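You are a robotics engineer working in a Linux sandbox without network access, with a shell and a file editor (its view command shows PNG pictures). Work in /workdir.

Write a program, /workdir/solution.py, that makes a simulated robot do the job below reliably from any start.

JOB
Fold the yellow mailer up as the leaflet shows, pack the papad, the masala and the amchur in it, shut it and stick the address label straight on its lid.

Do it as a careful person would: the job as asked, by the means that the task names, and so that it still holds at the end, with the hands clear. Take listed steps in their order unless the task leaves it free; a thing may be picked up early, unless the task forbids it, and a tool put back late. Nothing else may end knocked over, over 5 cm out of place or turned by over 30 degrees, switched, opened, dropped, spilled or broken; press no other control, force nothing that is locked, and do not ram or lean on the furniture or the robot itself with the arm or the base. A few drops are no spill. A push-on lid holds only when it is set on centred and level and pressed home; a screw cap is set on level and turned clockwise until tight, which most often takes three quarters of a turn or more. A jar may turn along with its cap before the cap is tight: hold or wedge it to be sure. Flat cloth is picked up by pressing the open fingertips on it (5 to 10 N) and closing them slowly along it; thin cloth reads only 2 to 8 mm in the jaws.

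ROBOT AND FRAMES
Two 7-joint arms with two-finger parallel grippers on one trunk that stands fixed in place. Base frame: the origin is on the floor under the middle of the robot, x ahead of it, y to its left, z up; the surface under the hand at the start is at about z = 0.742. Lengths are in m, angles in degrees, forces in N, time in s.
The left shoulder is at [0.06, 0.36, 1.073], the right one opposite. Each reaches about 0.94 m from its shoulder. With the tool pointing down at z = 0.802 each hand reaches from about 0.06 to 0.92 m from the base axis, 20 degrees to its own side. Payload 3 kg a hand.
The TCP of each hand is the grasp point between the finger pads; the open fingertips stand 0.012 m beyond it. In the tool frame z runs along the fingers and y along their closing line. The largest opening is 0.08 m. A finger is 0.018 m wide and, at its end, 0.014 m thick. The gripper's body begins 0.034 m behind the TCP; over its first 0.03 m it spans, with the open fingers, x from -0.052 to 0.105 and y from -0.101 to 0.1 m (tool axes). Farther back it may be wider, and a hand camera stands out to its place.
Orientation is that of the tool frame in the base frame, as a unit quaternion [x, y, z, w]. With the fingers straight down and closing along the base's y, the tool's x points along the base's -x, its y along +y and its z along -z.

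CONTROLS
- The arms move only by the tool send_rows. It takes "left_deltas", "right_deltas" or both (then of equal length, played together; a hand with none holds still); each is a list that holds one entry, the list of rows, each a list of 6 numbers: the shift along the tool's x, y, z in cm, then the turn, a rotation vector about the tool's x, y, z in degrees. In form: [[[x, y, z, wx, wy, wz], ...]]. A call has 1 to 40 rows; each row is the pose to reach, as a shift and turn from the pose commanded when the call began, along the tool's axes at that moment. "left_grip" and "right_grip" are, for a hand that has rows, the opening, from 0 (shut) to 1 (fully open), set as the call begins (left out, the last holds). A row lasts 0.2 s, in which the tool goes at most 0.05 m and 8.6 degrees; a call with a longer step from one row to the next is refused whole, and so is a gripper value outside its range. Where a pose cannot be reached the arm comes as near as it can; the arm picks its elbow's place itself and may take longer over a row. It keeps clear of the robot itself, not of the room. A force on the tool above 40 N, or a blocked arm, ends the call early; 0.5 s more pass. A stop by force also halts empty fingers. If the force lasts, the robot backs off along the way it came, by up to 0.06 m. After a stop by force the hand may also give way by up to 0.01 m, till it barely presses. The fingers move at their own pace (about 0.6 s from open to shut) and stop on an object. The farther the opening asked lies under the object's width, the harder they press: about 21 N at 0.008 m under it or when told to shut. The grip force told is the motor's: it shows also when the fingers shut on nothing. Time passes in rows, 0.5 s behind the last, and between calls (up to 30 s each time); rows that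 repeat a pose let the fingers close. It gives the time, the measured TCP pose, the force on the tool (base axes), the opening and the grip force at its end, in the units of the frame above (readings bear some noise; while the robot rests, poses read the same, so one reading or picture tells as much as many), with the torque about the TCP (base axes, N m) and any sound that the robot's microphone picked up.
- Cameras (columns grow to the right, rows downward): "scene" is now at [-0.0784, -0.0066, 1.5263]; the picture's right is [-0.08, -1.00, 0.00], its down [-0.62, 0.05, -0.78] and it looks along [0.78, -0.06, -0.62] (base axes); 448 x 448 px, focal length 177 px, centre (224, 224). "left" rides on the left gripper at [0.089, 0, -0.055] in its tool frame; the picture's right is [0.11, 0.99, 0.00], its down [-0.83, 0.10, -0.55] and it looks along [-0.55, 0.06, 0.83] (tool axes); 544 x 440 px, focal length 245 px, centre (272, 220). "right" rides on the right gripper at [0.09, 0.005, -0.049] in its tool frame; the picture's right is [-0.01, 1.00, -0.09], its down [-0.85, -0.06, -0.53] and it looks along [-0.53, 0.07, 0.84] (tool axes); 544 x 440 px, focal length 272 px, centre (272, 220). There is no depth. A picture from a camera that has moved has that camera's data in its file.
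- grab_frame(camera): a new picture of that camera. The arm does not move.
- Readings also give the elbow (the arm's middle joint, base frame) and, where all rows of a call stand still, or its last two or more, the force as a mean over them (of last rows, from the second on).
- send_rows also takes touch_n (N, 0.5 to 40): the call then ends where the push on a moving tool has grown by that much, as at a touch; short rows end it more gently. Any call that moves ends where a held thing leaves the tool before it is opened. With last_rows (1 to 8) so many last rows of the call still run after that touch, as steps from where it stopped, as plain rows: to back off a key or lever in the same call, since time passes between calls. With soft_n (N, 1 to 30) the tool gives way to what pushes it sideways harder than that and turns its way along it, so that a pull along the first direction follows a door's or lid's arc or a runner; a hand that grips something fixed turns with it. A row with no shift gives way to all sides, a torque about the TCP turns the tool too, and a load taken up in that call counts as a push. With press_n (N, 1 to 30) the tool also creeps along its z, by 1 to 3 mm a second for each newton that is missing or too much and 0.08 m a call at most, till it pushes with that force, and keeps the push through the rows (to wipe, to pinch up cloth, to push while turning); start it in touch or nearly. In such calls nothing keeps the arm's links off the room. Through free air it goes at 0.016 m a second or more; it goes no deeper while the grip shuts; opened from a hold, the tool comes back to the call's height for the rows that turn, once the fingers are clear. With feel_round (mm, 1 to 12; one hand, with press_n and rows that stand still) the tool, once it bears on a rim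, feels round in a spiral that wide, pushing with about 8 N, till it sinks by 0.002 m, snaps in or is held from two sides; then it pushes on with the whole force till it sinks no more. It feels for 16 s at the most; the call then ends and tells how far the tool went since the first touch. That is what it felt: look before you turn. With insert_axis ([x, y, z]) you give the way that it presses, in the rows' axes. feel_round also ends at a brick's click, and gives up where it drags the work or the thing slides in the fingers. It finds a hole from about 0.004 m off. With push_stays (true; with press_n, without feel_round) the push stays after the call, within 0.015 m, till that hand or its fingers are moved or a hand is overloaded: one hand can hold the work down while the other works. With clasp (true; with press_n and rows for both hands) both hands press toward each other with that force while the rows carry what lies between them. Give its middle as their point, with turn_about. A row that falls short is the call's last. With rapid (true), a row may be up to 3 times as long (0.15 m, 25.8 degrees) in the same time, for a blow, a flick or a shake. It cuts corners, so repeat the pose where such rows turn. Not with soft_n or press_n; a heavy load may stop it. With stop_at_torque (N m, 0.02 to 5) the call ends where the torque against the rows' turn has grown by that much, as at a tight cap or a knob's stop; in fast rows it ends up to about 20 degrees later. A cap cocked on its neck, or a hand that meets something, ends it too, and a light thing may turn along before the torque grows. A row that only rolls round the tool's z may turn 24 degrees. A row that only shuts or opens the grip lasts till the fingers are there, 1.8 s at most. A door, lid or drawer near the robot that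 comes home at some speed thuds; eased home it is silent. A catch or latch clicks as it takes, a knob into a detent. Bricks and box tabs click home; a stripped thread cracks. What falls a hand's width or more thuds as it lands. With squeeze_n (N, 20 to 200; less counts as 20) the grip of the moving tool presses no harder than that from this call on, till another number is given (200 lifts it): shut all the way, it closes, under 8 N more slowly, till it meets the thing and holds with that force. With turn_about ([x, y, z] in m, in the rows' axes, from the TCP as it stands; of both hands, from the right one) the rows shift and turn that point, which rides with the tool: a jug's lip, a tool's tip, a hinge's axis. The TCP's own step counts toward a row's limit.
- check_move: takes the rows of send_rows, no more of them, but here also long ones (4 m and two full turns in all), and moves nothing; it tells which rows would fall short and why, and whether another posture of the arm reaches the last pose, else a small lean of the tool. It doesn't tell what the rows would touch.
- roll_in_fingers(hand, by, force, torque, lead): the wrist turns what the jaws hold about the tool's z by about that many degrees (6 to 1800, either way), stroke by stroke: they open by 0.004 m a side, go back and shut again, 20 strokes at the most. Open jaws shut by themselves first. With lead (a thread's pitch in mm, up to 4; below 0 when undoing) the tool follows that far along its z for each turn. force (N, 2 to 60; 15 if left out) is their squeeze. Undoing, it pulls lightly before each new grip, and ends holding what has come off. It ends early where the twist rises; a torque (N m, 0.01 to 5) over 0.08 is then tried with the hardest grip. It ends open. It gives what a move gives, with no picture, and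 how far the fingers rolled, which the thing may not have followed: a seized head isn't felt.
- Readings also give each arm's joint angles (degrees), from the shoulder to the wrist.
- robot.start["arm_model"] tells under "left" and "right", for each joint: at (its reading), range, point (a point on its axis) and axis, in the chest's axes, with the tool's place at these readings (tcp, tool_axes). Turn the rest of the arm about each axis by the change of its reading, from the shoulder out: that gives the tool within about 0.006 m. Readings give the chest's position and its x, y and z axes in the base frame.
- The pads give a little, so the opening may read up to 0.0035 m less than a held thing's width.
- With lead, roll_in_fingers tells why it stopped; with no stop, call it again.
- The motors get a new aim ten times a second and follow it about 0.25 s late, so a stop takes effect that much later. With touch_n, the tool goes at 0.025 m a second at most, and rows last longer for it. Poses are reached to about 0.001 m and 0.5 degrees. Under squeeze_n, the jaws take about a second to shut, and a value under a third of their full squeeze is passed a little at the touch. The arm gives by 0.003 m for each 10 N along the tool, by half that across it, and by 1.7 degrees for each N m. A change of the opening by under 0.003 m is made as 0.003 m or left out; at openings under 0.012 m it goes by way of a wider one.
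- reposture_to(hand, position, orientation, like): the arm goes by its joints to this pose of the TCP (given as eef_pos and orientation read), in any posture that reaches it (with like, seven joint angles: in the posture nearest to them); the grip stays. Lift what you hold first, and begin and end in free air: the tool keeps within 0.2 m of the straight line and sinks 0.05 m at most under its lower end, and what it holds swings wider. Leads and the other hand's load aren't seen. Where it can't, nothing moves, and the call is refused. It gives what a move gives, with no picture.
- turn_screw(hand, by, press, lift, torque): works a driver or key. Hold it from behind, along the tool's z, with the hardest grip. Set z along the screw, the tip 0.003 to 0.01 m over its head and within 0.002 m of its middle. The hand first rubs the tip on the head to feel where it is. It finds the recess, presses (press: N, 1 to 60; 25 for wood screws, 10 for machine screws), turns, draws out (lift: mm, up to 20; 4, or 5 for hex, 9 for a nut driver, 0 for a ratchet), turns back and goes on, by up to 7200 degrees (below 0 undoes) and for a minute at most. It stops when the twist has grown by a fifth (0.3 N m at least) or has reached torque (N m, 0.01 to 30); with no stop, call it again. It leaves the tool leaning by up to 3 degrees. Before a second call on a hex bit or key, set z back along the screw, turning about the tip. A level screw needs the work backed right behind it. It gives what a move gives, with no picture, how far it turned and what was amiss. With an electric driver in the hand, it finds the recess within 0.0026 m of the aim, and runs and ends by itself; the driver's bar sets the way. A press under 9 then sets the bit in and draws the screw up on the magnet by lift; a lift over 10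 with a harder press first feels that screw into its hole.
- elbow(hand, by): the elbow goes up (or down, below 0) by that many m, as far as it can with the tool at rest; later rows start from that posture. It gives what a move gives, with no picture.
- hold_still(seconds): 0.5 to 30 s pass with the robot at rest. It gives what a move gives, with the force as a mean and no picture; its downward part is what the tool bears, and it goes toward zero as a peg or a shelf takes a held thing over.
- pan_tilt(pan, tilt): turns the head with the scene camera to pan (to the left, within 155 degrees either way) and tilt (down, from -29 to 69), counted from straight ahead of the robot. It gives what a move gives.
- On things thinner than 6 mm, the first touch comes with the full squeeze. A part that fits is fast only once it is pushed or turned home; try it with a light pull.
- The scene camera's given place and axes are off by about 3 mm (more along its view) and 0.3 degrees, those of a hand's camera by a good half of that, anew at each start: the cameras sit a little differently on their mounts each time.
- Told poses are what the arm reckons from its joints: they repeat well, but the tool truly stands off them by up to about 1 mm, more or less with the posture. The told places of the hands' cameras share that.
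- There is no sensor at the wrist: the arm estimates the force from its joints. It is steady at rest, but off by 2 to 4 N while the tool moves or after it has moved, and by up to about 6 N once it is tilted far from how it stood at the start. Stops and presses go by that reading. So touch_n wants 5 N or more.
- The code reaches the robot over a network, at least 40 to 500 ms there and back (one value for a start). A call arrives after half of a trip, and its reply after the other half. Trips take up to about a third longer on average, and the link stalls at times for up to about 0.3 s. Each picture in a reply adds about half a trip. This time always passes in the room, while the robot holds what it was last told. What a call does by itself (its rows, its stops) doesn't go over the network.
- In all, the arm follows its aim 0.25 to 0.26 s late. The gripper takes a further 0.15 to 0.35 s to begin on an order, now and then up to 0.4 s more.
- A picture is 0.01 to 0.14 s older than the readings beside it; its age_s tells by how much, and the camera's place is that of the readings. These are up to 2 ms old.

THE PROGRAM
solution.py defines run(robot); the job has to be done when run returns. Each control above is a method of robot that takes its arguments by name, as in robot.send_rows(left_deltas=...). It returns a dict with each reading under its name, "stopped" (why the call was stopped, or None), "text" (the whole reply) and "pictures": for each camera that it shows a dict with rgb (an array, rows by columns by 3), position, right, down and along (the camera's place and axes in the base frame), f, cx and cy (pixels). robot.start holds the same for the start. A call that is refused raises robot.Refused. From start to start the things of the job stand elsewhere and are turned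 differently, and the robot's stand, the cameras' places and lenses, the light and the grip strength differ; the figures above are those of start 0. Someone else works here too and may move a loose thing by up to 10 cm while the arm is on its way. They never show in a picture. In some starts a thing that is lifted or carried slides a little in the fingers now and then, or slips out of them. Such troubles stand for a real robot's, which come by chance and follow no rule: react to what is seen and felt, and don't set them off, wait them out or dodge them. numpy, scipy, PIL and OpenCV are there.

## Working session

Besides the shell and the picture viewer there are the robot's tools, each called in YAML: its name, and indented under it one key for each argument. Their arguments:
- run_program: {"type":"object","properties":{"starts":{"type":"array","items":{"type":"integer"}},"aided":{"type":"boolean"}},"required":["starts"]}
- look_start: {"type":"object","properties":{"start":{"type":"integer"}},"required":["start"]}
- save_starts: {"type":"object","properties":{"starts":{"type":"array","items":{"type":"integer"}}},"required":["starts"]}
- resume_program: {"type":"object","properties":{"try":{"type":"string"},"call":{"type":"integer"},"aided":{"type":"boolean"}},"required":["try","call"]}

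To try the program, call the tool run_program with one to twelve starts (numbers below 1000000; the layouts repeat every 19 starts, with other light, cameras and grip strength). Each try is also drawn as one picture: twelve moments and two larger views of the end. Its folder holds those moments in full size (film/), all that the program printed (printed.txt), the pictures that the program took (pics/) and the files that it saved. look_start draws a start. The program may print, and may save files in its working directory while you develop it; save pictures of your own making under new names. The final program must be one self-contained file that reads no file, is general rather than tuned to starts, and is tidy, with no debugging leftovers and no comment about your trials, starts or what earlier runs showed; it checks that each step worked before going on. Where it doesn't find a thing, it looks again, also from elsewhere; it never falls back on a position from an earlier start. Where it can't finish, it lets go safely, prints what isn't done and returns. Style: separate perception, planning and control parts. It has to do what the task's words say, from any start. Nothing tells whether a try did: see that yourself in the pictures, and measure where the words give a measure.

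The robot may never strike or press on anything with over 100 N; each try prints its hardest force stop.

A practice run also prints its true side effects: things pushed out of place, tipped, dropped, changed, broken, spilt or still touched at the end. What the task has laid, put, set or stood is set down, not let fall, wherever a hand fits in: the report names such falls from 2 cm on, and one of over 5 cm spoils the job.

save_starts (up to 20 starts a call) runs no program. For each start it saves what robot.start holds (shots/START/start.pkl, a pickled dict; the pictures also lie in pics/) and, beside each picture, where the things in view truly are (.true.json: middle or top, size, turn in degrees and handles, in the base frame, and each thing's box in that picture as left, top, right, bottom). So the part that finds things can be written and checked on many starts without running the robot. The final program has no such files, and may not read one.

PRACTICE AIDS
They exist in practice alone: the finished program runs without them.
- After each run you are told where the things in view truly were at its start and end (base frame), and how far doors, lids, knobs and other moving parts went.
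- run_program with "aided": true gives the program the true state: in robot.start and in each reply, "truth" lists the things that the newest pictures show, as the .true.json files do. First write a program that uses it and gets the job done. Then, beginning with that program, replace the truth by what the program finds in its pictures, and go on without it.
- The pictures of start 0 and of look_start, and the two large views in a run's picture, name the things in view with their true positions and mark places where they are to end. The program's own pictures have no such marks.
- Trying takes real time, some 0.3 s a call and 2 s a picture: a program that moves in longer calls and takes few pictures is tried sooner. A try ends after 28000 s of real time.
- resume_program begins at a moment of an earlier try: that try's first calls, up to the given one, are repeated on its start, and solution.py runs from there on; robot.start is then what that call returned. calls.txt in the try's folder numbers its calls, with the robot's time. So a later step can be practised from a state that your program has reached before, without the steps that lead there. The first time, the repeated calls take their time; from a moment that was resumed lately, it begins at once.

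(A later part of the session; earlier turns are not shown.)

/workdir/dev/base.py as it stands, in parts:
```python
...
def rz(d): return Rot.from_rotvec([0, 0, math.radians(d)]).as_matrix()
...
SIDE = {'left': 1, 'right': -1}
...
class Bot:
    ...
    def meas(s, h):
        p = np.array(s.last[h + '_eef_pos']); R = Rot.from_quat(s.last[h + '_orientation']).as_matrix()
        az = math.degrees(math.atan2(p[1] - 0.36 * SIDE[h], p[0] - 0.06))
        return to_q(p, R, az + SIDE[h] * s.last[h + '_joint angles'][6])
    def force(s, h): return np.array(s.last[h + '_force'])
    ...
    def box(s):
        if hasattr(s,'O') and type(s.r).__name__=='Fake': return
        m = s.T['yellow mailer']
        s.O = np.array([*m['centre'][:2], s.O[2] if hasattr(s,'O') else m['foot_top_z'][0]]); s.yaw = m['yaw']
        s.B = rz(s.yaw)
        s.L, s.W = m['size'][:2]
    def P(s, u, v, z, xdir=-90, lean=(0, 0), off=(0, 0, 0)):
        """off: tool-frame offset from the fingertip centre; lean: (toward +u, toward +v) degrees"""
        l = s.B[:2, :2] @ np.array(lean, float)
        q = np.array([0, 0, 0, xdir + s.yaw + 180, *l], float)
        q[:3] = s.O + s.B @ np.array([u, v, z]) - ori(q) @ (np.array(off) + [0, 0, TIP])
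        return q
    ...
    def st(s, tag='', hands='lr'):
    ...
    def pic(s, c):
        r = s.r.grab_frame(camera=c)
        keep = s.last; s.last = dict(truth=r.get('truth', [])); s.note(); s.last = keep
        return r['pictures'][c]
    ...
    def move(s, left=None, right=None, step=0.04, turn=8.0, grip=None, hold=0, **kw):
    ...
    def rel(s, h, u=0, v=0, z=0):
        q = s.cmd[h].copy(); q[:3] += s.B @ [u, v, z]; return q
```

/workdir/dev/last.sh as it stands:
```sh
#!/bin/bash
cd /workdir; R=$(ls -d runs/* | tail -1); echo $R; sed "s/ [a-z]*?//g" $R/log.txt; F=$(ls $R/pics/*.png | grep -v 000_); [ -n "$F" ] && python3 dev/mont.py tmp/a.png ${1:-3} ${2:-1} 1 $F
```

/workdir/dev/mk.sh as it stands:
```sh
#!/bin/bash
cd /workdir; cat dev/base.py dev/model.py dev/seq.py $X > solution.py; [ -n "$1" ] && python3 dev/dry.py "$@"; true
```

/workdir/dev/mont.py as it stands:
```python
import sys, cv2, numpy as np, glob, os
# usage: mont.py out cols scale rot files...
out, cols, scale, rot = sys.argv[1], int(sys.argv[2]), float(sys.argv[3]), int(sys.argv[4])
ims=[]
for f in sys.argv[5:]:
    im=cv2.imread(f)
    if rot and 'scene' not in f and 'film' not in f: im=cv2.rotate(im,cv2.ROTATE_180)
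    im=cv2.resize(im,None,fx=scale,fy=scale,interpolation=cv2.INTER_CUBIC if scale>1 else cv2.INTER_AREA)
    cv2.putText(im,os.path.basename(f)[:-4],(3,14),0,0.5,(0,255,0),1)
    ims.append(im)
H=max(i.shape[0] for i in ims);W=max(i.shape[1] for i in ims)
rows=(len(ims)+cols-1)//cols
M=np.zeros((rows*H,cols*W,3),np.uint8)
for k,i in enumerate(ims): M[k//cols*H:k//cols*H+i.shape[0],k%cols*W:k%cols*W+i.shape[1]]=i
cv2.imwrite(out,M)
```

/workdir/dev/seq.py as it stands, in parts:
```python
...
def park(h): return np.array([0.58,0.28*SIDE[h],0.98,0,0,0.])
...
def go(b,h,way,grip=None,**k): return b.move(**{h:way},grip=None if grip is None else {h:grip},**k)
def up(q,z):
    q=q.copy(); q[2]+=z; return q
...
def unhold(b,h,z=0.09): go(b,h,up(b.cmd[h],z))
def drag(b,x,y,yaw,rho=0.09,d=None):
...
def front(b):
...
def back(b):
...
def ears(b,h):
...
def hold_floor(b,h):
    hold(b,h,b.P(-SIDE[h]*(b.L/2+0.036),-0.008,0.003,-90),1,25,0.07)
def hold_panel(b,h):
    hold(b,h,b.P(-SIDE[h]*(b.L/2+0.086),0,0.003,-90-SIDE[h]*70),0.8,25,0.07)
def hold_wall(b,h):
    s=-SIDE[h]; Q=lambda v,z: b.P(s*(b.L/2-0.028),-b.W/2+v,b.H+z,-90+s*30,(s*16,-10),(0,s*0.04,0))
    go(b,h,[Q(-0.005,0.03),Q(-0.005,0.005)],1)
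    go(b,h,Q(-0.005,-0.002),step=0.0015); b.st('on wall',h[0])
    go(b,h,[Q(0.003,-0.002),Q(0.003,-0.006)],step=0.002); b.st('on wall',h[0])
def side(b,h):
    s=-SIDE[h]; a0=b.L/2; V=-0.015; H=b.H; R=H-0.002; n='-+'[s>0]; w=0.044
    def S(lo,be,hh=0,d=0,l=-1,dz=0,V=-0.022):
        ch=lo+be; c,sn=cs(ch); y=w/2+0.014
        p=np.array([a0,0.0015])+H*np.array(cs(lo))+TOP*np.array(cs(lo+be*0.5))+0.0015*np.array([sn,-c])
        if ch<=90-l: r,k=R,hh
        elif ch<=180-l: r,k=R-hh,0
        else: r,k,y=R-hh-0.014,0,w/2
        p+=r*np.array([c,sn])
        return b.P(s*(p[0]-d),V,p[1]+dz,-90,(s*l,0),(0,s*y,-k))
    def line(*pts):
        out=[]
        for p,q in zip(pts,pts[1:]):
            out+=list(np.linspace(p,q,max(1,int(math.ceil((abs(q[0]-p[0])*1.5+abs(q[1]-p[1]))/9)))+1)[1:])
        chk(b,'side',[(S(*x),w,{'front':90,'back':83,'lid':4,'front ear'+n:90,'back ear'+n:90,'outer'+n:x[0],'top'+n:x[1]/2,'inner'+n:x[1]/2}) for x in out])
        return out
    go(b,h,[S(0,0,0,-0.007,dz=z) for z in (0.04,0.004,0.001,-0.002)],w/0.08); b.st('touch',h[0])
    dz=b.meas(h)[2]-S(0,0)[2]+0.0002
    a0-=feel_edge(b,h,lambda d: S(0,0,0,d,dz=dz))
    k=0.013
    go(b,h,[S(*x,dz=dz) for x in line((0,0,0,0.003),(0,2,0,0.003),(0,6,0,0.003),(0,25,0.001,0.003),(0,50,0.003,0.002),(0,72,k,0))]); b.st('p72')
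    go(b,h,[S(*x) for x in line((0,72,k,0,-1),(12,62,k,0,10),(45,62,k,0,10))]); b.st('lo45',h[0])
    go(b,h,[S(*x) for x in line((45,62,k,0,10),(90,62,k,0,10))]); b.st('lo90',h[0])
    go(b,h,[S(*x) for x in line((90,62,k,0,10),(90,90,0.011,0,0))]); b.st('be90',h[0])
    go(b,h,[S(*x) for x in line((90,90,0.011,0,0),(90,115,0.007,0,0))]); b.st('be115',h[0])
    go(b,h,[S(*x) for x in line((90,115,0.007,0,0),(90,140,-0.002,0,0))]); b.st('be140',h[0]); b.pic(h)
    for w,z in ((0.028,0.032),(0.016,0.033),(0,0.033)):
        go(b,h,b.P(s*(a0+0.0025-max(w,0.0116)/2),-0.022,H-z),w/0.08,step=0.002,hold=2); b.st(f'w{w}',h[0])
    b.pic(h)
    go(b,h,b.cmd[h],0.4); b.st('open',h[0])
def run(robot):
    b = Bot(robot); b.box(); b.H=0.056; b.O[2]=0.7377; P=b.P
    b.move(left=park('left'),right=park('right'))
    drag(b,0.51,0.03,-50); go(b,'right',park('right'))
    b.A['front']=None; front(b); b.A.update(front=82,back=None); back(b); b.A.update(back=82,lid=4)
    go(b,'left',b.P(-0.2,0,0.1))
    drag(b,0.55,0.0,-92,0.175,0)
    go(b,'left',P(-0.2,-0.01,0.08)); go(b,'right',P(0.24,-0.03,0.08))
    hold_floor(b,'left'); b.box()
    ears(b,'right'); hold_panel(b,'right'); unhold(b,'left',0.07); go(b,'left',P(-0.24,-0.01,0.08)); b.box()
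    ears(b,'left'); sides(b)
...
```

```bash
cd /workdir && python3 - <<'E'
s=open('dev/seq.py').read()
a=s.index("; b.pic(h)\n    for w,z in ((0.028"); e=s.index("def run(robot)")
s=s[:a]+'''
    go(b,h,b.P(s*(a0+0.0025-0.014),-0.022,H-0.032),0.35,step=0.002,hold=2); b.st('w28',h[0])
    return a0
def sure(b,h,q,g,**k):
    for _ in range(2):
        if not go(b,h,q,g,**k)['stopped']: break
def lock(b,h,a0):
    s=-SIDE[h]; H=b.H
    Q=lambda z,l,u: b.P(u,-0.022,H+z,-90,(-s*l,0),(0,0,-0.047))
    sure(b,h,Q(0.013,0,s*(a0-0.0033)),0,step=0.002,hold=3); b.st('pinch',h[0])
    u=(b.B.T@(b.meas(h)[:3]-b.O))[0]
    sure(b,h,Q(0.013,0,u),0.17,hold=2)
    for l in (7,9,11):
        sure(b,h,[Q(0.003,l-7,u),Q(0.003,l,u)],None,step=0.002,turn=2); b.st('lean',h[0])
        sure(b,h,Q(-0.007,l,u),None,step=0.002,hold=2); b.st('press',h[0])
        if 'heard' in b.last or type(b.r).__name__=='Fake': break
    sure(b,h,Q(0.006,0,u),0.45); go(b,h,Q(0.075,0,u)); b.st('free',h[0])
'''+s[e:]
open('dev/seq.py','w').write(s)
E
cat > dev/x.py <<'E'
def run(robot):
    b = Bot(robot); b.box(); b.H=0.056; b.O[2]=0.7377; P=b.P
    b.A={'front':88,'back':84,'lid':4,'back ear+':77,'front ear+':79,'back ear-':90,'front ear-':90,'outer-':90,'top-':90,'inner-':90}
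    b.move(left=up(b.cmd['left'],0.07),right=up(b.cmd['right'],0.03))
    go(b,'right',P(0.24,-0.022,0.08)); b.box(); b.st('')
    hold_wall(b,'left'); b.box(); b.A['outer+']=None
    a0=side(b,'right'); go(b,'left',[up(b.cmd['left'],0.03),P(-0.2,-0.02,0.12)])
    lock(b,'right',a0)
    b.move(left=park('left'),right=P(0.08,0.02,0.25)); b.pic('right'); b.st('end')
E
X=dev/x.py dev/mk.sh 3 runs/044_start3 7
```

```text
side 11 f+/inner+ -1@7; f+/table 2@0; f-/table 3@0
side 10 f+/inner+ -0@0
side 8 f+/inner+ -0@5
side 4 f+/inner+ -0@2
side 3 f-/outer+ 6@2; f-/top+ 6@2; f+/inner+ 0@1
side 3 f-/outer+ 6@0; f-/top+ 6@0; f+/inner+ -0@0
call 20 sure+2: 94 ('body', 'body') row 0/9 r/body/front ear+ 3@4;
call 21 sure+2: 98 ('body', 'body') row 0/7 r/body/front ear+ -5@4;
call 22 sure+2: 96 ('body', 'body') row 1/2 r/body/front ear+ 2@0;
time 48 calls 24
```

```bash
cd /workdir && python3 - <<'E'
import json
for n in range(19):
    T={}
    for c in ('left','right','scene'):
        for t in json.load(open(f'shots/{n}/pics/000_{c}.true.json'))['things']: T[t['name'].replace('yellow mailer ','')]=t
    f=lambda k: (f"{k[:3]} {T[k]['centre'][0]:.2f},{T[k]['centre'][1]:.2f},{T[k]['yaw']:.0f}"+(' '+'x'.join(f'{x*1000:.0f}' for x in T[k]['size'][:2]) if k[:3]!='add' else '')) if k in T else k+'?'
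    print(n,' | '.join(f(k) for k in ('yellow mailer','papad','masala','amchur','address label')))
E
```

```text
0 yel 0.52,-0.26,-100 189x105 | pap 0.60,0.07,90 84x40 | mas 0.57,0.17,-62 70x37 | amc 0.80,-0.16,-111 57x38 | add 0.69,-0.55,-119
1 yel 0.55,-0.05,-104 176x109 | pap 0.54,0.20,65 78x37 | mas 0.59,0.31,-50 75x40 | amc 0.70,0.27,118 55x37 | add 0.72,-0.36,-104
2 yel 0.56,-0.09,-105 190x101 | pap 0.75,0.14,168 87x41 | mas 0.52,0.31,95 73x39 | amc 0.42,0.20,73 59x40 | add 0.66,-0.45,-117
3 yel 0.54,0.05,-89 177x106 | pap 0.46,0.42,4 83x39 | mas 0.64,0.46,0 70x37 | amc 0.61,0.36,178 62x41 | add 0.70,-0.35,-51
4 yel 0.45,-0.04,-79 193x108 | pap 0.58,0.33,-80 92x43 | mas 0.66,0.22,-43 79x42 | amc 0.48,0.31,34 59x39 | add 0.53,-0.35,-70
5 yel 0.46,-0.14,-114 195x108 | pap 0.50,0.19,-143 88x41 | mas 0.58,0.15,-70 70x38 | amc 0.71,0.03,131 63x42 | add 0.60,-0.50,-63
6 yel 0.46,0.01,-69 189x101 | pap 0.34,0.37,-91 87x41 | mas 0.56,0.32,120 69x37 | amc 0.52,0.47,-163 56x37 | add 0.70,-0.27,-93
7 yel 0.62,-0.07,-139 164x113 | pap 0.83,0.25,-178 80x38 | mas 0.53,0.33,-19 77x41 | amc 0.62,0.15,-63 57x38 | add 0.81,-0.42,-82
8 yel 0.55,0.03,-74 164x108 | pap 0.64,0.24,-68 85x40 | mas 0.65,0.40,126 70x38 | amc 0.55,0.36,-1 57x38 | add 0.66,-0.32,-44
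9 yel 0.45,-0.28,-119 168x108 | pap 0.51,0.10,157 81x38 | mas 0.53,-0.00,-111 79x42 | amc 0.76,-0.08,90 59x40 | add 0.63,-0.64,-130
10 yel 0.45,-0.19,-55 170x109 | pap 0.61,0.09,74 86x40 | mas 0.52,0.13,-119 73x39 | amc 0.67,0.17,61 56x38 | add 0.51,-0.51,-91
11 yel 0.60,-0.26,27 174x106 | pap 0.69,0.03,87 90x43 | mas 0.82,0.10,-166 80x43 | amc 0.78,-0.09,135 61x41 | add 0.63,-0.62,-101
12 yel 0.50,0.00,-89 190x102 | pap 0.48,0.26,58 83x39 | mas 0.61,0.38,-118 74x39 | amc 0.48,0.42,93 59x40 | add 0.69,-0.30,-103
13 yel 0.72,-0.01,64 171x105 | pap 0.80,0.34,59 91x43 | mas 0.71,0.34,-147 79x42 | amc 0.72,0.25,-22 56x38 | add 0.64,-0.28,-111
14 yel 0.52,0.13,-119 181x106 | pap 0.53,0.44,-22 84x40 | mas 0.69,0.38,148 70x37 | amc 0.45,0.40,-7 57x38 | add 0.75,-0.25,-48
15 yel 0.49,-0.24,34 185x108 | pap 0.43,0.18,159 88x41 | mas 0.62,0.14,-125 77x41 | amc 0.61,0.04,-157 57x38 | add 0.51,-0.50,-143
16 yel 0.62,0.01,-120 163x112 | pap 0.61,0.41,152 83x39 | mas 0.72,0.28,67 81x43 | amc 0.56,0.22,109 63x42 | add 0.73,-0.32,-100
17 yel 0.42,-0.30,-85 183x110 | pap 0.64,-0.01,-112 84x40 | mas 0.55,-0.10,20 78x42 | amc 0.56,0.06,-123 56x37 | add 0.41,-0.59,-130
18 yel 0.60,-0.15,-167 164x106 | pap 0.70,0.21,-25 82x38 | mas 0.50,0.01,159 69x37 | amc 0.59,0.18,114 59x39 | add 0.42,-0.54,-79
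```

resume_program:
  try: "runs/044_start3"
  call: 112
  aided: true

```text
start 3: the program ran to its end; ended at 371 s after 27 calls; force stops 0; side effects: none; picture: runs/046_start3/film.png
truly, at the start (base frame, m): yellow mailer middle [0.543, 0.049, 0.739], turned -89.0 degrees; papad middle [0.458, 0.416, 0.747], turned 4.0 degrees; yellow mailer inside top [0.547, 0.049, 0.74], turned -89.0 degrees; masala middle [0.639, 0.458, 0.747], turned 0.0 degrees; amchur middle [0.612, 0.359, 0.747], turned 178.0 degrees; address label middle [0.703, -0.347, 0.813], turned -51.0 degrees; yellow mailer right inner wall middle [0.546, -0.129, 0.739], turned to -0.0 degrees (shut 90.0, open 0.0); yellow mailer right wall top middle [0.546, -0.098, 0.739], turned to -0.0 degrees (shut 90.0, open 0.0); yellow mailer right outer wall middle [0.545, -0.067, 0.739], turned to -0.0 degrees (shut 90.0, open 0.0); yellow mailer right back ear middle [0.624, -0.058, 0.739], turned to 0.0 degrees (shut 90.0, open 0.0); yellow mailer right front ear middle [0.466, -0.06, 0.739], turned to -0.0 degrees (shut 90.0, open 0.0); yellow mailer right lid wing middle [0.705, -0.046, 0.739], turned to 0.0 degrees (shut 90.0, open 0.0); yellow mailer back wall middle [0.624, 0.05, 0.739], turned to -0.0 degrees (shut 90.0, open 0.0); yellow mailer front wall middle [0.463, 0.048, 0.739], turned to 0.0 degrees (shut 90.0, open 0.0); yellow mailer lid middle [0.703, 0.052, 0.739], turned to -0.0 degrees (shut 90.0, open 0.0); label feeder middle [0.738, -0.319, 0.775], turned -51.0 degrees
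truly, at the end (base frame, m): yellow mailer middle [0.548, 0.012, 0.739], turned -83.0 degrees; papad middle [0.458, 0.416, 0.747], turned 4.0 degrees; yellow mailer inside top [0.552, 0.012, 0.74], turned -83.0 degrees; masala middle [0.639, 0.458, 0.747], turned 0.0 degrees; amchur middle [0.612, 0.359, 0.747], turned 178.0 degrees; address label middle [0.703, -0.347, 0.813], turned -51.0 degrees; yellow mailer tuck flap middle [0.593, 0.017, 0.921], turned to -0.0 degrees (shut 90.0, open 0.0); yellow mailer right lid wing middle [0.609, -0.079, 0.846], turned to 0.0 degrees (shut 90.0, open 0.0); yellow mailer lid middle [0.598, 0.018, 0.846], turned to 3.5 degrees (shut 90.0, open 0.0); yellow mailer left lid wing middle [0.586, 0.114, 0.846], turned to 1.4 degrees (shut 90.0, open 0.0); yellow mailer right back ear middle [0.589, -0.076, 0.765], turned to 72.5 degrees (shut 90.0, open 0.0); yellow mailer right front ear middle [0.528, -0.081, 0.765], turned to 78.2 degrees (shut 90.0, open 0.0); yellow mailer back wall middle [0.6, 0.018, 0.767], turned to 89.8 degrees (shut 90.0, open 0.0); yellow mailer left wall top middle [0.538, 0.097, 0.795], turned to 82.2 degrees (shut 90.0, open 0.0); yellow mailer front wall middle [0.496, 0.006, 0.766], turned to 91.3 degrees (shut 90.0, open 0.0); yellow mailer right outer wall middle [0.561, -0.104, 0.739], turned to 0.2 degrees (shut 90.0, open 0.0)
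truly, parts that move: yellow mailer right inner wall turns from 90 (shut) to 0 (open) degrees: -0 at the start, -0 to 53.2 on the way, 24.7 at the end; yellow mailer right wall top turns from 90 (shut) to 0 (open) degrees: -0 at the start, -0.1 to 18.3 on the way, 4.3 at the end; yellow mailer right outer wall turns from 90 (shut) to 0 (open) degrees: -0 at the start, -0 to 0.3 on the way, 0.2 at the end; yellow mailer right back ear turns from 90 (shut) to 0 (open) degrees: 0 at the start, 0 to 77.5 on the way, 72.5 at the end; yellow mailer right front ear turns from 90 (shut) to 0 (open) degrees: -0 at the start, -0 to 86.9 on the way, 78.2 at the end; yellow mailer right lid wing turns from 90 (shut) to 0 (open) degrees: 0 at the start, 0 to 0 on the way, 0 at the end; yellow mailer back wall turns from 90 (shut) to 0 (open) degrees: -0 at the start, -0 to 89.8 on the way, 89.8 at the end; yellow mailer front wall turns from 90 (shut) to 0 (open) degrees: 0 at the start, 0 to 91.4 on the way, 91.3 at the end
```

```bash
cd /workdir && dev/last.sh 2 1.3 2>/dev/null
```

```text
runs/046_start3
[2]  l:-84.1,-23.5,72.9 F0.3,-1.1,0.6 w48 r:240.7,-22.0,80.3 F1.0,0.5,2.7 w80 M0,0,1 y0 t0 | b=90 f=88 lfe=89 li=97 lo=90 lt=82 l=4
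[4] on wall l:-95.1,-36.2,48.1 F-2.7,-1.1,24.3 w80 M1,-0,1 y0 t0 | b=90 f=90 lfe=90 li=97 lo=90 lt=82 l=4
[5] on wall l:-94.0,-30.8,47.7 F-4.6,-10.4,32.1 w80 M2,3,1 y-1 t0 | b=90 f=91 lfe=90 li=97 lo=90 lt=82 l=4
[6] touch r:247.9,-23.1,0.0 F2.2,-0.6,4.7 w44 M0,0,1 y0 t0 | b=90 f=91 lfe=90 li=97 lo=90 lt=82 l=4
[7] edge 0.7 r:240.4,-22.9,0.2 F4.7,2.4,4.6 w44 M0,0,1 y0 t0 | b=90 f=91 lfe=90 li=97 lo=90 lt=82 l=4
[8] p72 l:-95.5,-34.8,47.7 F-3.3,-9.3,31.7 w80 r:204.8,-22.5,44.5 F2.4,1.5,1.8 w44 M0,0,1 y0 t0 | f=91 lfe=90 li=97 lo=90 lt=82 rbe=72 rfe=75 ri=53 rt=18
[9] lo45 r:154.4,-22.8,81.0 F-0.5,1.1,2.9 w44 M0,1,1 y0 t0 | f=91 lfe=90 li=97 lo=90 lt=82 rfe=76 ri=25 rt=4
[10] lo90 r:84.8,-22.5,78.1 F1.3,0.3,1.0 w44 M0,1,1 y0 t0 | f=91 lfe=90 li=97 lo=90 lt=82 rbe=72 rfe=76 rt=4
[11] be90 r:76.4,-22.8,64.4 F0.5,0.4,-0.7 w44 M0,1,1 y0 t0 | f=91 lfe=90 li=97 lo=90 lt=82 rbe=72 rfe=76 rt=4
[12] be115 r:73.7,-22.7,48.8 F0.1,-1.5,2.1 w44 M0,1,1 y0 t0 | f=91 lfe=90 li=97 lo=90 lt=82 rbe=72 rfe=76 rt=4
[13] be140 r:75.4,-23.3,29.1 F2.1,1.3,1.3 w44 M0,1,1 y0 t0 | f=91 lfe=90 li=97 lo=90 lt=82 rbe=72 rfe=77 rt=4
[14] w28 r:76.1,-22.3,25.0 F0.1,0.3,2.3 w28 M0,1,1 y0 t0 | f=91 lfe=90 li=97 lo=90 lt=82 rbe=72 rfe=85 ri=25 rt=4
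[16] pinch r:84.3,-21.6,23.9 F-0.9,-1.0,6.7 w3 M-3,-3,1 y3 t0 | b=90 f=91 lt=82 l=4 rbe=72 rfe=87 ri=25 rt=4
[18] lean r:90.0,-22.6,12.2 F0.9,0.6,1.7 w14 M-3,-4,1 y3 t0 | b=90 f=91 lt=82 l=4 rbe=72 rfe=80 ri=25 rt=4
[19] press r:89.3,-22.2,6.7 F2.3,-3.4,9.9 w14 M-3,-4,1 y3 t0 | b=90 f=91 lo=90 lt=82 rbe=72 rfe=80 ri=25 rt=4
[20] lean r:92.0,-22.1,12.8 F1.5,0.4,1.1 w14 M-3,-4,1 y3 t0 | b=90 f=91 lt=82 l=4 rbe=72 rfe=79 ri=25 rt=4
[21] press r:90.6,-21.7,6.7 F1.4,0.4,11.4 w14 M-3,-4,1 y3 t0 | b=90 f=91 lo=90 lt=82 rbe=72 rfe=80 ri=25 rt=4
[22] lean r:93.7,-21.8,12.5 F-0.6,-1.2,2.4 w14 M-3,-4,1 y4 t0 | b=90 f=91 lt=82 l=4 rbe=72 rfe=77 ri=25 rt=4
[23] press r:92.9,-21.4,6.8 F2.2,0.8,10.7 w14 M-3,-4,1 y4 t0 | b=90 f=91 lo=90 lt=82 rbe=72 rfe=77 ri=25 rt=4
[25] free r:84.3,-22.1,84.2 F0.0,0.0,2.2 w36 M-3,-4,1 y4 t0 | b=90 f=91 lt=82 l=4 rbe=72 rfe=78 ri=25 rt=4
[27] end l:-271.9,42.4,219.2 F0.3,0.3,-0.1 w80 r:80.5,19.4,250.2 F1.0,1.0,3.1 w36 M-3,-4,1 y4 t0 | b=90 f=91 lt=82 l=4 rbe=72 rfe=78
```

View /workdir/tmp/a.png

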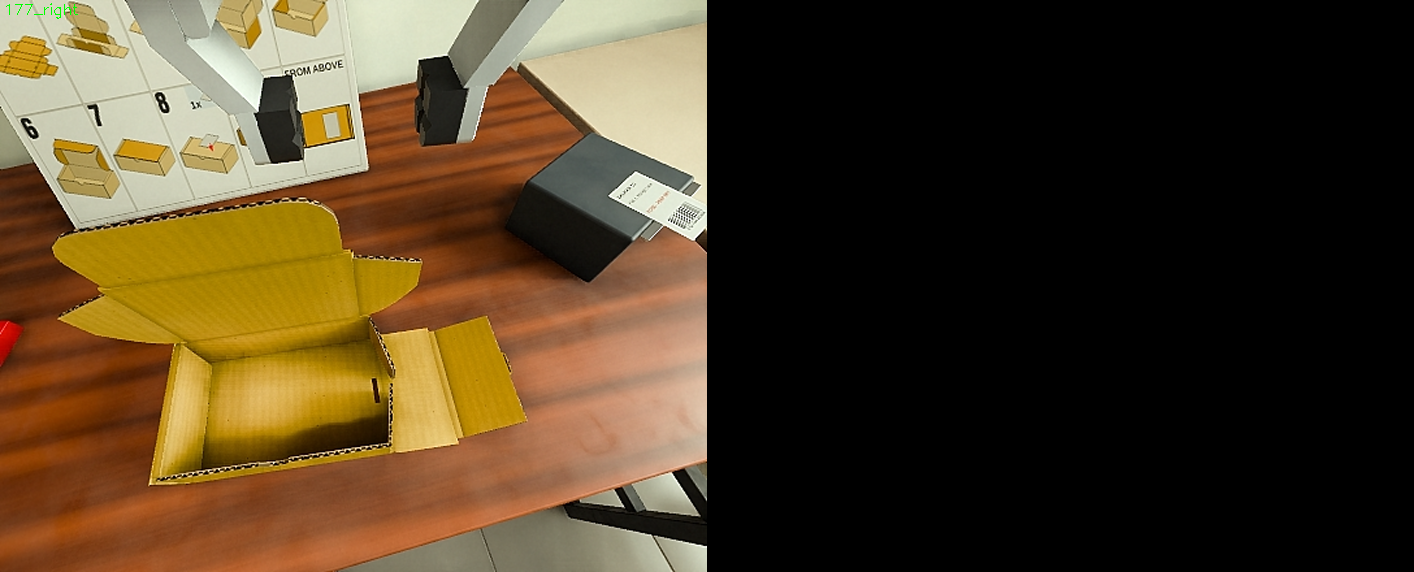

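```bash
cd /workdir && python3 - <<'E'
s=open('dev/seq.py').read()
s=s.replace("(0,25,0.001,0.003),(0,50,0.003,0.002),(0,72,k,0))]); b.st('p72')","(0,25,0.001,0.003),(0,40,0.002,0.0025))+line((0,40,0.002,0.0025,-1),(0,56,0.004,0.0015,14),(0,78,k,0,16))]); b.st('p78')")
s=s.replace("line((0,72,k,0,-1),(12,62,k,0,10),(45,62,k,0,10))","line((0,78,k,0,16),(45,76,k,0,14))")
s=s.replace("line((45,62,k,0,10),(90,62,k,0,10))","line((45,76,k,0,14),(90,76,k,0,8))")
s=s.replace("line((90,62,k,0,10),(90,90","line((90,76,k,0,8),(90,90")
s=s.replace("""    go(b,h,Q(-0.005,-0.002),step=0.0015); b.st('on wall',h[0])
    go(b,h,[Q(0.003,-0.002),Q(0.003,-0.006)],step=0.002); b.st('on wall',h[0])""","""    bear(b,h,6)
    go(b,h,b.rel(h,v=0.002-v0),step=0.002); bear(b,h,20)""")
s=s.replace("def hold_wall(b,h):","""def bear(b,h,F):
    for _ in range(6):
        f=b.force(h)[2]
        if f>0.8*F: break
        go(b,h,up(b.cmd[h],-max(0.0025,(F-f)/3000)),step=0.002); b.st('bear',h[0])
        if type(b.r).__name__=='Fake': break
def hold_wall(b,h,v0=-0.005):""").replace("[Q(-0.005,0.03),Q(-0.005,0.005)]","[Q(v0,0.03),Q(v0,0.005)]")
open('dev/seq.py','w').write(s)
E
sed -i "s/hold_wall(b,'left')/hold_wall(b,'left',0.002)/" dev/x.py
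X=dev/x.py dev/mk.sh 3 runs/044_start3 7
```

```text
side 7 f+/inner+ -0@4; f+/table 2@0; f-/table 3@0
side 5 f+/inner+ -1@1
side 8 f+/inner+ -0@0
side 8 f+/inner+ -0@3
side 2 f+/inner+ -0@1
side 3 f-/outer+ 6@2; f-/top+ 6@2; f+/inner+ 0@1
side 3 f-/outer+ 6@0; f-/top+ 6@0; f+/inner+ -0@0
call 21 sure+2: 94 ('body', 'body') row 0/9 r/body/front ear+ 3@4;
call 22 sure+2: 98 ('body', 'body') row 0/7 r/body/front ear+ -5@4;
call 23 sure+2: 96 ('body', 'body') row 1/2 r/body/front ear+ 2@0;
time 48 calls 25
```

resume_program:
  try: "runs/044_start3"
  call: 112
  aided: true

```text
start 3: the program ran to its end; ended at 367 s after 26 calls; force stops 0; side effects: none; picture: runs/047_start3/film.png
truly, at the start (base frame, m): yellow mailer middle [0.543, 0.049, 0.739], turned -89.0 degrees; papad middle [0.458, 0.416, 0.747], turned 4.0 degrees; yellow mailer inside top [0.547, 0.049, 0.74], turned -89.0 degrees; masala middle [0.639, 0.458, 0.747], turned 0.0 degrees; amchur middle [0.612, 0.359, 0.747], turned 178.0 degrees; address label middle [0.703, -0.347, 0.813], turned -51.0 degrees; yellow mailer right inner wall middle [0.546, -0.129, 0.739], turned to -0.0 degrees (shut 90.0, open 0.0); yellow mailer right wall top middle [0.546, -0.098, 0.739], turned to -0.0 degrees (shut 90.0, open 0.0); yellow mailer right outer wall middle [0.545, -0.067, 0.739], turned to -0.0 degrees (shut 90.0, open 0.0); yellow mailer right back ear middle [0.624, -0.058, 0.739], turned to 0.0 degrees (shut 90.0, open 0.0); yellow mailer right front ear middle [0.466, -0.06, 0.739], turned to -0.0 degrees (shut 90.0, open 0.0); yellow mailer right lid wing middle [0.705, -0.046, 0.739], turned to 0.0 degrees (shut 90.0, open 0.0); yellow mailer back wall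 middle [0.624, 0.05, 0.739], turned to -0.0 degrees (shut 90.0, open 0.0); yellow mailer front wall middle [0.463, 0.048, 0.739], turned to 0.0 degrees (shut 90.0, open 0.0); yellow mailer lid middle [0.703, 0.052, 0.739], turned to -0.0 degrees (shut 90.0, open 0.0); label feeder middle [0.738, -0.319, 0.775], turned -51.0 degrees
truly, at the end (base frame, m): yellow mailer middle [0.539, 0.016, 0.739], turned -81.0 degrees; papad middle [0.458, 0.416, 0.747], turned 4.0 degrees; yellow mailer inside top [0.543, 0.017, 0.74], turned -81.0 degrees; masala middle [0.639, 0.458, 0.747], turned 0.0 degrees; amchur middle [0.612, 0.359, 0.747], turned 178.0 degrees; address label middle [0.703, -0.347, 0.813], turned -51.0 degrees; yellow mailer tuck flap middle [0.589, 0.025, 0.921], turned to -0.0 degrees (shut 90.0, open 0.0); yellow mailer right lid wing middle [0.607, -0.071, 0.846], turned to 0.0 degrees (shut 90.0, open 0.0); yellow mailer lid middle [0.591, 0.025, 0.846], turned to 3.5 degrees (shut 90.0, open 0.0); yellow mailer left lid wing middle [0.575, 0.121, 0.846], turned to 1.4 degrees (shut 90.0, open 0.0); yellow mailer right back ear middle [0.585, -0.068, 0.766], turned to 74.8 degrees (shut 90.0, open 0.0); yellow mailer right front ear middle [0.524, -0.078, 0.765], turned to 76.0 degrees (shut 90.0, open 0.0); yellow mailer right inner wall middle [0.567, -0.152, 0.764], turned to 24.1 degrees (shut 90.0, open 0.0); yellow mailer back wall middle [0.592, 0.025, 0.767], turned to 88.4 degrees (shut 90.0, open 0.0); yellow mailer left wall top middle [0.526, 0.101, 0.795], turned to 82.2 degrees (shut 90.0, open 0.0); yellow mailer front wall middle [0.488, 0.008, 0.766], turned to 91.4 degrees (shut 90.0, open 0.0)
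truly, parts that move: yellow mailer right inner wall turns from 90 (shut) to 0 (open) degrees: -0 at the start, -0 to 51.3 on the way, 24.1 at the end; yellow mailer right wall top turns from 90 (shut) to 0 (open) degrees: -0 at the start, -0.1 to 22.9 on the way, 10 at the end; yellow mailer right outer wall turns from 90 (shut) to 0 (open) degrees: -0 at the start, -0 to 6.5 on the way, 6 at the end; yellow mailer right back ear turns from 90 (shut) to 0 (open) degrees: 0 at the start, 0 to 74.8 on the way, 74.8 at the end; yellow mailer right front ear turns from 90 (shut) to 0 (open) degrees: -0 at the start, -0 to 84.4 on the way, 76 at the end; yellow mailer right lid wing turns from 90 (shut) to 0 (open) degrees: 0 at the start, 0 to 0 on the way, 0 at the end; yellow mailer back wall turns from 90 (shut) to 0 (open) degrees: -0 at the start, -0 to 89.8 on the way, 88.4 at the end; yellow mailer front wall turns from 90 (shut) to 0 (open) degrees: 0 at the start, 0 to 91.4 on the way, 91.4 at the end
```

```bash
cd /workdir && dev/last.sh 2 1.3 2>/dev/null | sed 's/ lfe=90//;s/ li=97 lo=90 lt=82//'
```

```text
runs/047_start3
[2]  l:-84.1,-23.5,72.9 F0.3,-1.1,0.6 w48 r:240.7,-22.0,80.3 F1.0,0.5,2.7 w80 M0,0,1 y0 t0 | b=90 f=88 lfe=89 l=4
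[5] touch r:247.5,-22.2,-0.3 F2.7,-1.7,5.8 w44 M0,0,1 y0 t0 | b=90 f=89 l=4 rbe=72 rfe=75
[6] edge 0.6 r:240.4,-22.2,-0.1 F6.1,0.1,2.3 w44 M0,0,1 y0 t0 | b=90 f=90 l=4 rbe=72 rfe=75
[7] p78 l:-96.4,-29.3,50.8 F-3.2,-0.4,17.1 w80 r:194.1,-22.4,35.5 F4.1,0.9,4.8 w44 M0,0,1 y0 t0 | b=90 f=90 l=4 rbe=72 rfe=75 ri=51 ro=4 rt=23
[8] lo45 r:143.4,-22.9,75.6 F2.1,-0.2,0.7 w44 M0,1,1 y0 t0 | b=88 f=89 lfe=89 rbe=75 rfe=77 ri=24 ro=6 rt=10
[9] lo90 r:80.5,-22.6,69.2 F0.2,0.5,2.8 w44 M0,1,1 y0 t0 | f=89 lfe=89 l=4 rbe=75 rfe=77 ri=24 ro=6 rt=10
[10] be90 r:76.5,-22.4,63.3 F0.6,-0.3,1.8 w44 M0,1,1 y0 t0 | f=89 lfe=89 l=4 rbe=75 rfe=77 ri=24 ro=6 rt=10
[11] be115 r:73.5,-22.5,48.7 F1.4,-1.0,2.9 w44 M0,1,1 y0 t0 | b=88 f=89 lfe=89 rbe=75 rfe=77 ri=24 ro=6 rt=10
[12] be140 r:75.1,-22.0,29.0 F-1.2,0.2,1.0 w44 M0,1,1 y0 t0 | b=88 f=89 lfe=89 rbe=75 rfe=77 ri=24 ro=6 rt=10
[13] w28 r:76.5,-22.3,24.4 F0.0,0.7,3.2 w28 M0,1,1 y0 t0 | b=88 f=89 lfe=89 rbe=75 rfe=84 ri=24 ro=6 rt=10
[15] pinch r:83.4,-22.2,24.4 F-1.2,-2.0,6.0 w3 M-7,-9,1 y5 t0 | b=88 f=89 lo=90 lt=82 l=4 rbe=75 rfe=84 ri=24 ro=6 rt=10
[17] lean r:89.4,-21.7,12.2 F0.9,2.5,1.8 w14 M-7,-9,1 y5 t0 | b=88 f=89 lo=90 lt=82 l=4 rbe=75 rfe=80 ri=24 ro=6 rt=10
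[18] press r:89.0,-20.6,6.6 F2.2,1.8,10.5 w14 M-7,-9,1 y5 t0 | b=88 f=91 rbe=75 rfe=80 ri=24 ro=6 rt=10
[19] lean r:90.5,-22.2,12.7 F-0.4,0.7,2.6 w14 M-7,-10,1 y5 t0 | b=88 f=91 lo=90 lt=82 l=4 rbe=75 rfe=78 ri=24 ro=6 rt=10
[20] press r:89.7,-21.5,6.6 F1.8,-0.0,10.9 w14 M-7,-9,1 y5 t0 | b=88 f=91 rbe=75 rfe=79 ri=24 ro=6 rt=10
[21] lean r:92.7,-22.2,12.9 F0.3,2.4,1.6 w14 M-6,-10,1 y5 t0 | b=88 f=91 lo=90 lt=82 l=4 rbe=75 rfe=75 ri=24 ro=6 rt=10
[22] press r:91.6,-21.8,6.7 F0.0,0.2,9.6 w14 M-6,-10,1 y5 t0 | b=88 f=91 rbe=75 rfe=76 ri=24 ro=6 rt=10
[24] free r:83.5,-22.3,84.3 F1.4,-0.1,0.9 w36 M-6,-10,1 y5 t0 | b=88 f=91 lo=90 lt=82 l=4 rbe=75 rfe=76 ri=24 ro=6 rt=10
[26] end l:-268.7,50.3,218.9 F0.5,0.1,0.4 w80 r:80.0,19.7,250.1 F-0.3,-0.1,1.8 w36 M-6,-10,1 y5 t0 | b=88 f=91 lt=82 l=4 rbe=75 rfe=76 ri=24
```

```bash
cd /workdir && python3 - <<'E'
s=open('dev/seq.py').read()
s=s.replace("b.rel(h,v=0.002-v0)","b.rel(h,v=-0.002-v0)")
a=s.index("def run(robot)")
s=s[:a]+'''def shift(b,h,x,y,yaw):
    s=-SIDE[h]; Q=lambda z: b.P(s*0.035,-b.W/2-0.13*z,z,-90+s*90,(0,-7.5))
    go(b,h,[Q(0.085),Q(b.H-0.028)],0.45); go(b,h,b.cmd[h],0,hold=2); b.st('wall',h[0])
    O=b.O.copy(); y0=b.yaw; way=[]
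    for t in np.linspace(0,1,3)[1:]:
        b.O[:2]=O[:2]+t*(np.array([x,y])-O[:2]); b.yaw=y0+t*(yaw-y0); b.B=rz(b.yaw); way.append(Q(b.H-0.028))
    go(b,h,way,step=0.015,turn=6); sure(b,h,b.cmd[h],0.45,hold=2); go(b,h,Q(0.085)); b.st('moved',h[0]); b.box()
def run(robot):
    b = Bot(robot); b.box(); b.H=0.056; b.O[2]=0.7377; P=b.P
    b.move(left=park('left'),right=park('right'))
    drag(b,0.51,0.03,-50); go(b,'right',park('right'))
    b.A['front']=None; front(b); b.A.update(front=82,back=None); back(b)
    rest(b)
def rest(b):
    P=b.P; b.A.update(front=82,back=82,lid=4)
    go(b,'left',b.P(-0.22,0,0.12))
    shift(b,'right',0.54,0,-90)
    b.move(left=P(-0.2,-0.01,0.08),right=P(0.24,-0.05,0.085,0)); go(b,'right',P(0.24,-0.03,0.08))
    hold_floor(b,'left'); b.box()
    ears(b,'right'); hold_panel(b,'right'); unhold(b,'left',0.07); go(b,'left',P(-0.24,-0.01,0.08)); b.box()
    ears(b,'left'); unhold(b,'right',0.1); sides(b)
def sides(b):
    for h,o in (('left','right'),('right','left')):
        n='-+'[h=='right']
        b.box(); hold_wall(b,o); b.box(); b.A.update({'outer'+n:None,'front':85})
        a0=side(b,h); go(b,o,[up(b.cmd[o],0.03),b.P(SIDE[h]*0.24,-0.022,0.1)]); lock(b,h,a0)
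        b.A.update({k+n:90 for k in ('outer','top','inner','front ear','back ear')})
'''
open('dev/seq.py','w').write(s)
E
cat > dev/x.py <<'E'
def run(robot):
    b = Bot(robot); b.box(); b.H=0.056; b.O[2]=0.7377; P=b.P
    rest(b)
E
X=dev/x.py dev/mk.sh 3 runs/033_start3 42 | grep -v '^side\|^ear'
```

```text
call 2 shift+2: 101 ('body', 'pilot') row 10/11 r/body/wing+ -0@2;
call 70 sure+2: 125 ('body', 'body') row 8/9 l/body/front ear- 3@4;
call 71 sure+2: 125 ('body', 'body') row 0/7 l/body/front ear- -5@4;
call 72 sure+2: 127 ('body', 'body') row 0/2 l/body/front ear- 2@0;
call 92 sure+2: 125 ('body', 'body') row 8/9 r/body/front ear+ 3@4;
call 93 sure+2: 125 ('body', 'body') row 0/7 r/body/front ear+ -5@4;
call 94 sure+2: 127 ('body', 'body') row 0/2 r/body/front ear+ 2@0;
time 203 calls 95
```

```bash
cd /workdir && sed -i "s/    go(b,'left',b.P(-0.22,0,0.12))/    b.move(left=b.P(-0.22,0,0.12),right=b.rel('right',v=-0.06))/" dev/seq.py && X=dev/x.py dev/mk.sh 3 runs/033_start3 42 | grep -v '^side\|^ear\|sure'
```

```text
time 203 calls 95
```

resume_program:
  try: "runs/033_start3"
  call: 42
  aided: true

```text
start 3: the program ran to its end; ended at 372 s after 99 calls; force stops 2, the hardest at 46 N; side effects: none; picture: runs/048_start3/film.png
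truly, at the start (base frame, m): yellow mailer middle [0.543, 0.049, 0.739], turned -89.0 degrees; papad middle [0.458, 0.416, 0.747], turned 4.0 degrees; yellow mailer inside top [0.547, 0.049, 0.74], turned -89.0 degrees; masala middle [0.639, 0.458, 0.747], turned 0.0 degrees; amchur middle [0.612, 0.359, 0.747], turned 178.0 degrees; address label middle [0.703, -0.347, 0.813], turned -51.0 degrees; yellow mailer right inner wall middle [0.546, -0.129, 0.739], turned to -0.0 degrees (shut 90.0, open 0.0); yellow mailer right wall top middle [0.546, -0.098, 0.739], turned to -0.0 degrees (shut 90.0, open 0.0); yellow mailer right outer wall middle [0.545, -0.067, 0.739], turned to -0.0 degrees (shut 90.0, open 0.0); yellow mailer right back ear middle [0.624, -0.058, 0.739], turned to 0.0 degrees (shut 90.0, open 0.0); yellow mailer right front ear middle [0.466, -0.06, 0.739], turned to -0.0 degrees (shut 90.0, open 0.0); yellow mailer right lid wing middle [0.705, -0.046, 0.739], turned to 0.0 degrees (shut 90.0, open 0.0); yellow mailer back wall middle [0.624, 0.05, 0.739], turned to -0.0 degrees (shut 90.0, open 0.0); yellow mailer front wall middle [0.463, 0.048, 0.739], turned to 0.0 degrees (shut 90.0, open 0.0); yellow mailer lid middle [0.703, 0.052, 0.739], turned to -0.0 degrees (shut 90.0, open 0.0); label feeder middle [0.738, -0.319, 0.775], turned -51.0 degrees
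truly, at the end (base frame, m): yellow mailer middle [0.527, -0.018, 0.739], turned -95.0 degrees; papad middle [0.458, 0.416, 0.747], turned 4.0 degrees; yellow mailer inside top [0.531, -0.019, 0.74], turned -95.0 degrees; masala middle [0.639, 0.458, 0.747], turned 0.0 degrees; amchur middle [0.612, 0.359, 0.747], turned 178.0 degrees; address label middle [0.703, -0.347, 0.813], turned -51.0 degrees; yellow mailer right front ear middle [0.483, -0.11, 0.768], turned to 63.3 degrees (shut 90.0, open 0.0); yellow mailer right back ear middle [0.556, -0.114, 0.769], turned to 70.0 degrees (shut 90.0, open 0.0); yellow mailer right lid wing middle [0.59, -0.121, 0.845], turned to 0.0 degrees (shut 90.0, open 0.0); yellow mailer right outer wall middle [0.518, -0.134, 0.742], turned to 5.2 degrees (shut 90.0, open 0.0); yellow mailer lid middle [0.598, -0.024, 0.844], turned to 2.7 degrees (shut 90.0, open 0.0); yellow mailer front wall middle [0.47, -0.013, 0.766], turned to 81.3 degrees (shut 90.0, open 0.0); yellow mailer right wall top middle [0.515, -0.165, 0.745], turned to 7.2 degrees (shut 90.0, open 0.0); yellow mailer back wall middle [0.585, -0.023, 0.766], turned to 78.8 degrees (shut 90.0, open 0.0); yellow mailer right inner wall middle [0.513, -0.189, 0.762], turned to 26.0 degrees (shut 90.0, open 0.0); yellow mailer left inner wall middle [0.542, 0.154, 0.755], turned to 28.4 degrees (shut 90.0, open 0.0)
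truly, parts that move: yellow mailer right inner wall turns from 90 (shut) to 0 (open) degrees: -0 at the start, -0 to 53.3 on the way, 26 at the end; yellow mailer right wall top turns from 90 (shut) to 0 (open) degrees: -0 at the start, -0.3 to 20.2 on the way, 7.2 at the end; yellow mailer right outer wall turns from 90 (shut) to 0 (open) degrees: -0 at the start, -1.4 to 5.8 on the way, 5.2 at the end; yellow mailer right back ear turns from 90 (shut) to 0 (open) degrees: 0 at the start, -6.7 to 121.3 on the way, 70 at the end; yellow mailer right front ear turns from 90 (shut) to 0 (open) degrees: -0 at the start, -8.8 to 135.7 on the way, 63.3 at the end; yellow mailer right lid wing turns from 90 (shut) to 0 (open) degrees: 0 at the start, 0 to 0 on the way, 0 at the end; yellow mailer back wall turns from 90 (shut) to 0 (open) degrees: -0 at the start, -0 to 81.7 on the way, 78.8 at the end; yellow mailer front wall turns from 90 (shut) to 0 (open) degrees: 0 at the start, 0 to 139 on the way, 81.3 at the end
```

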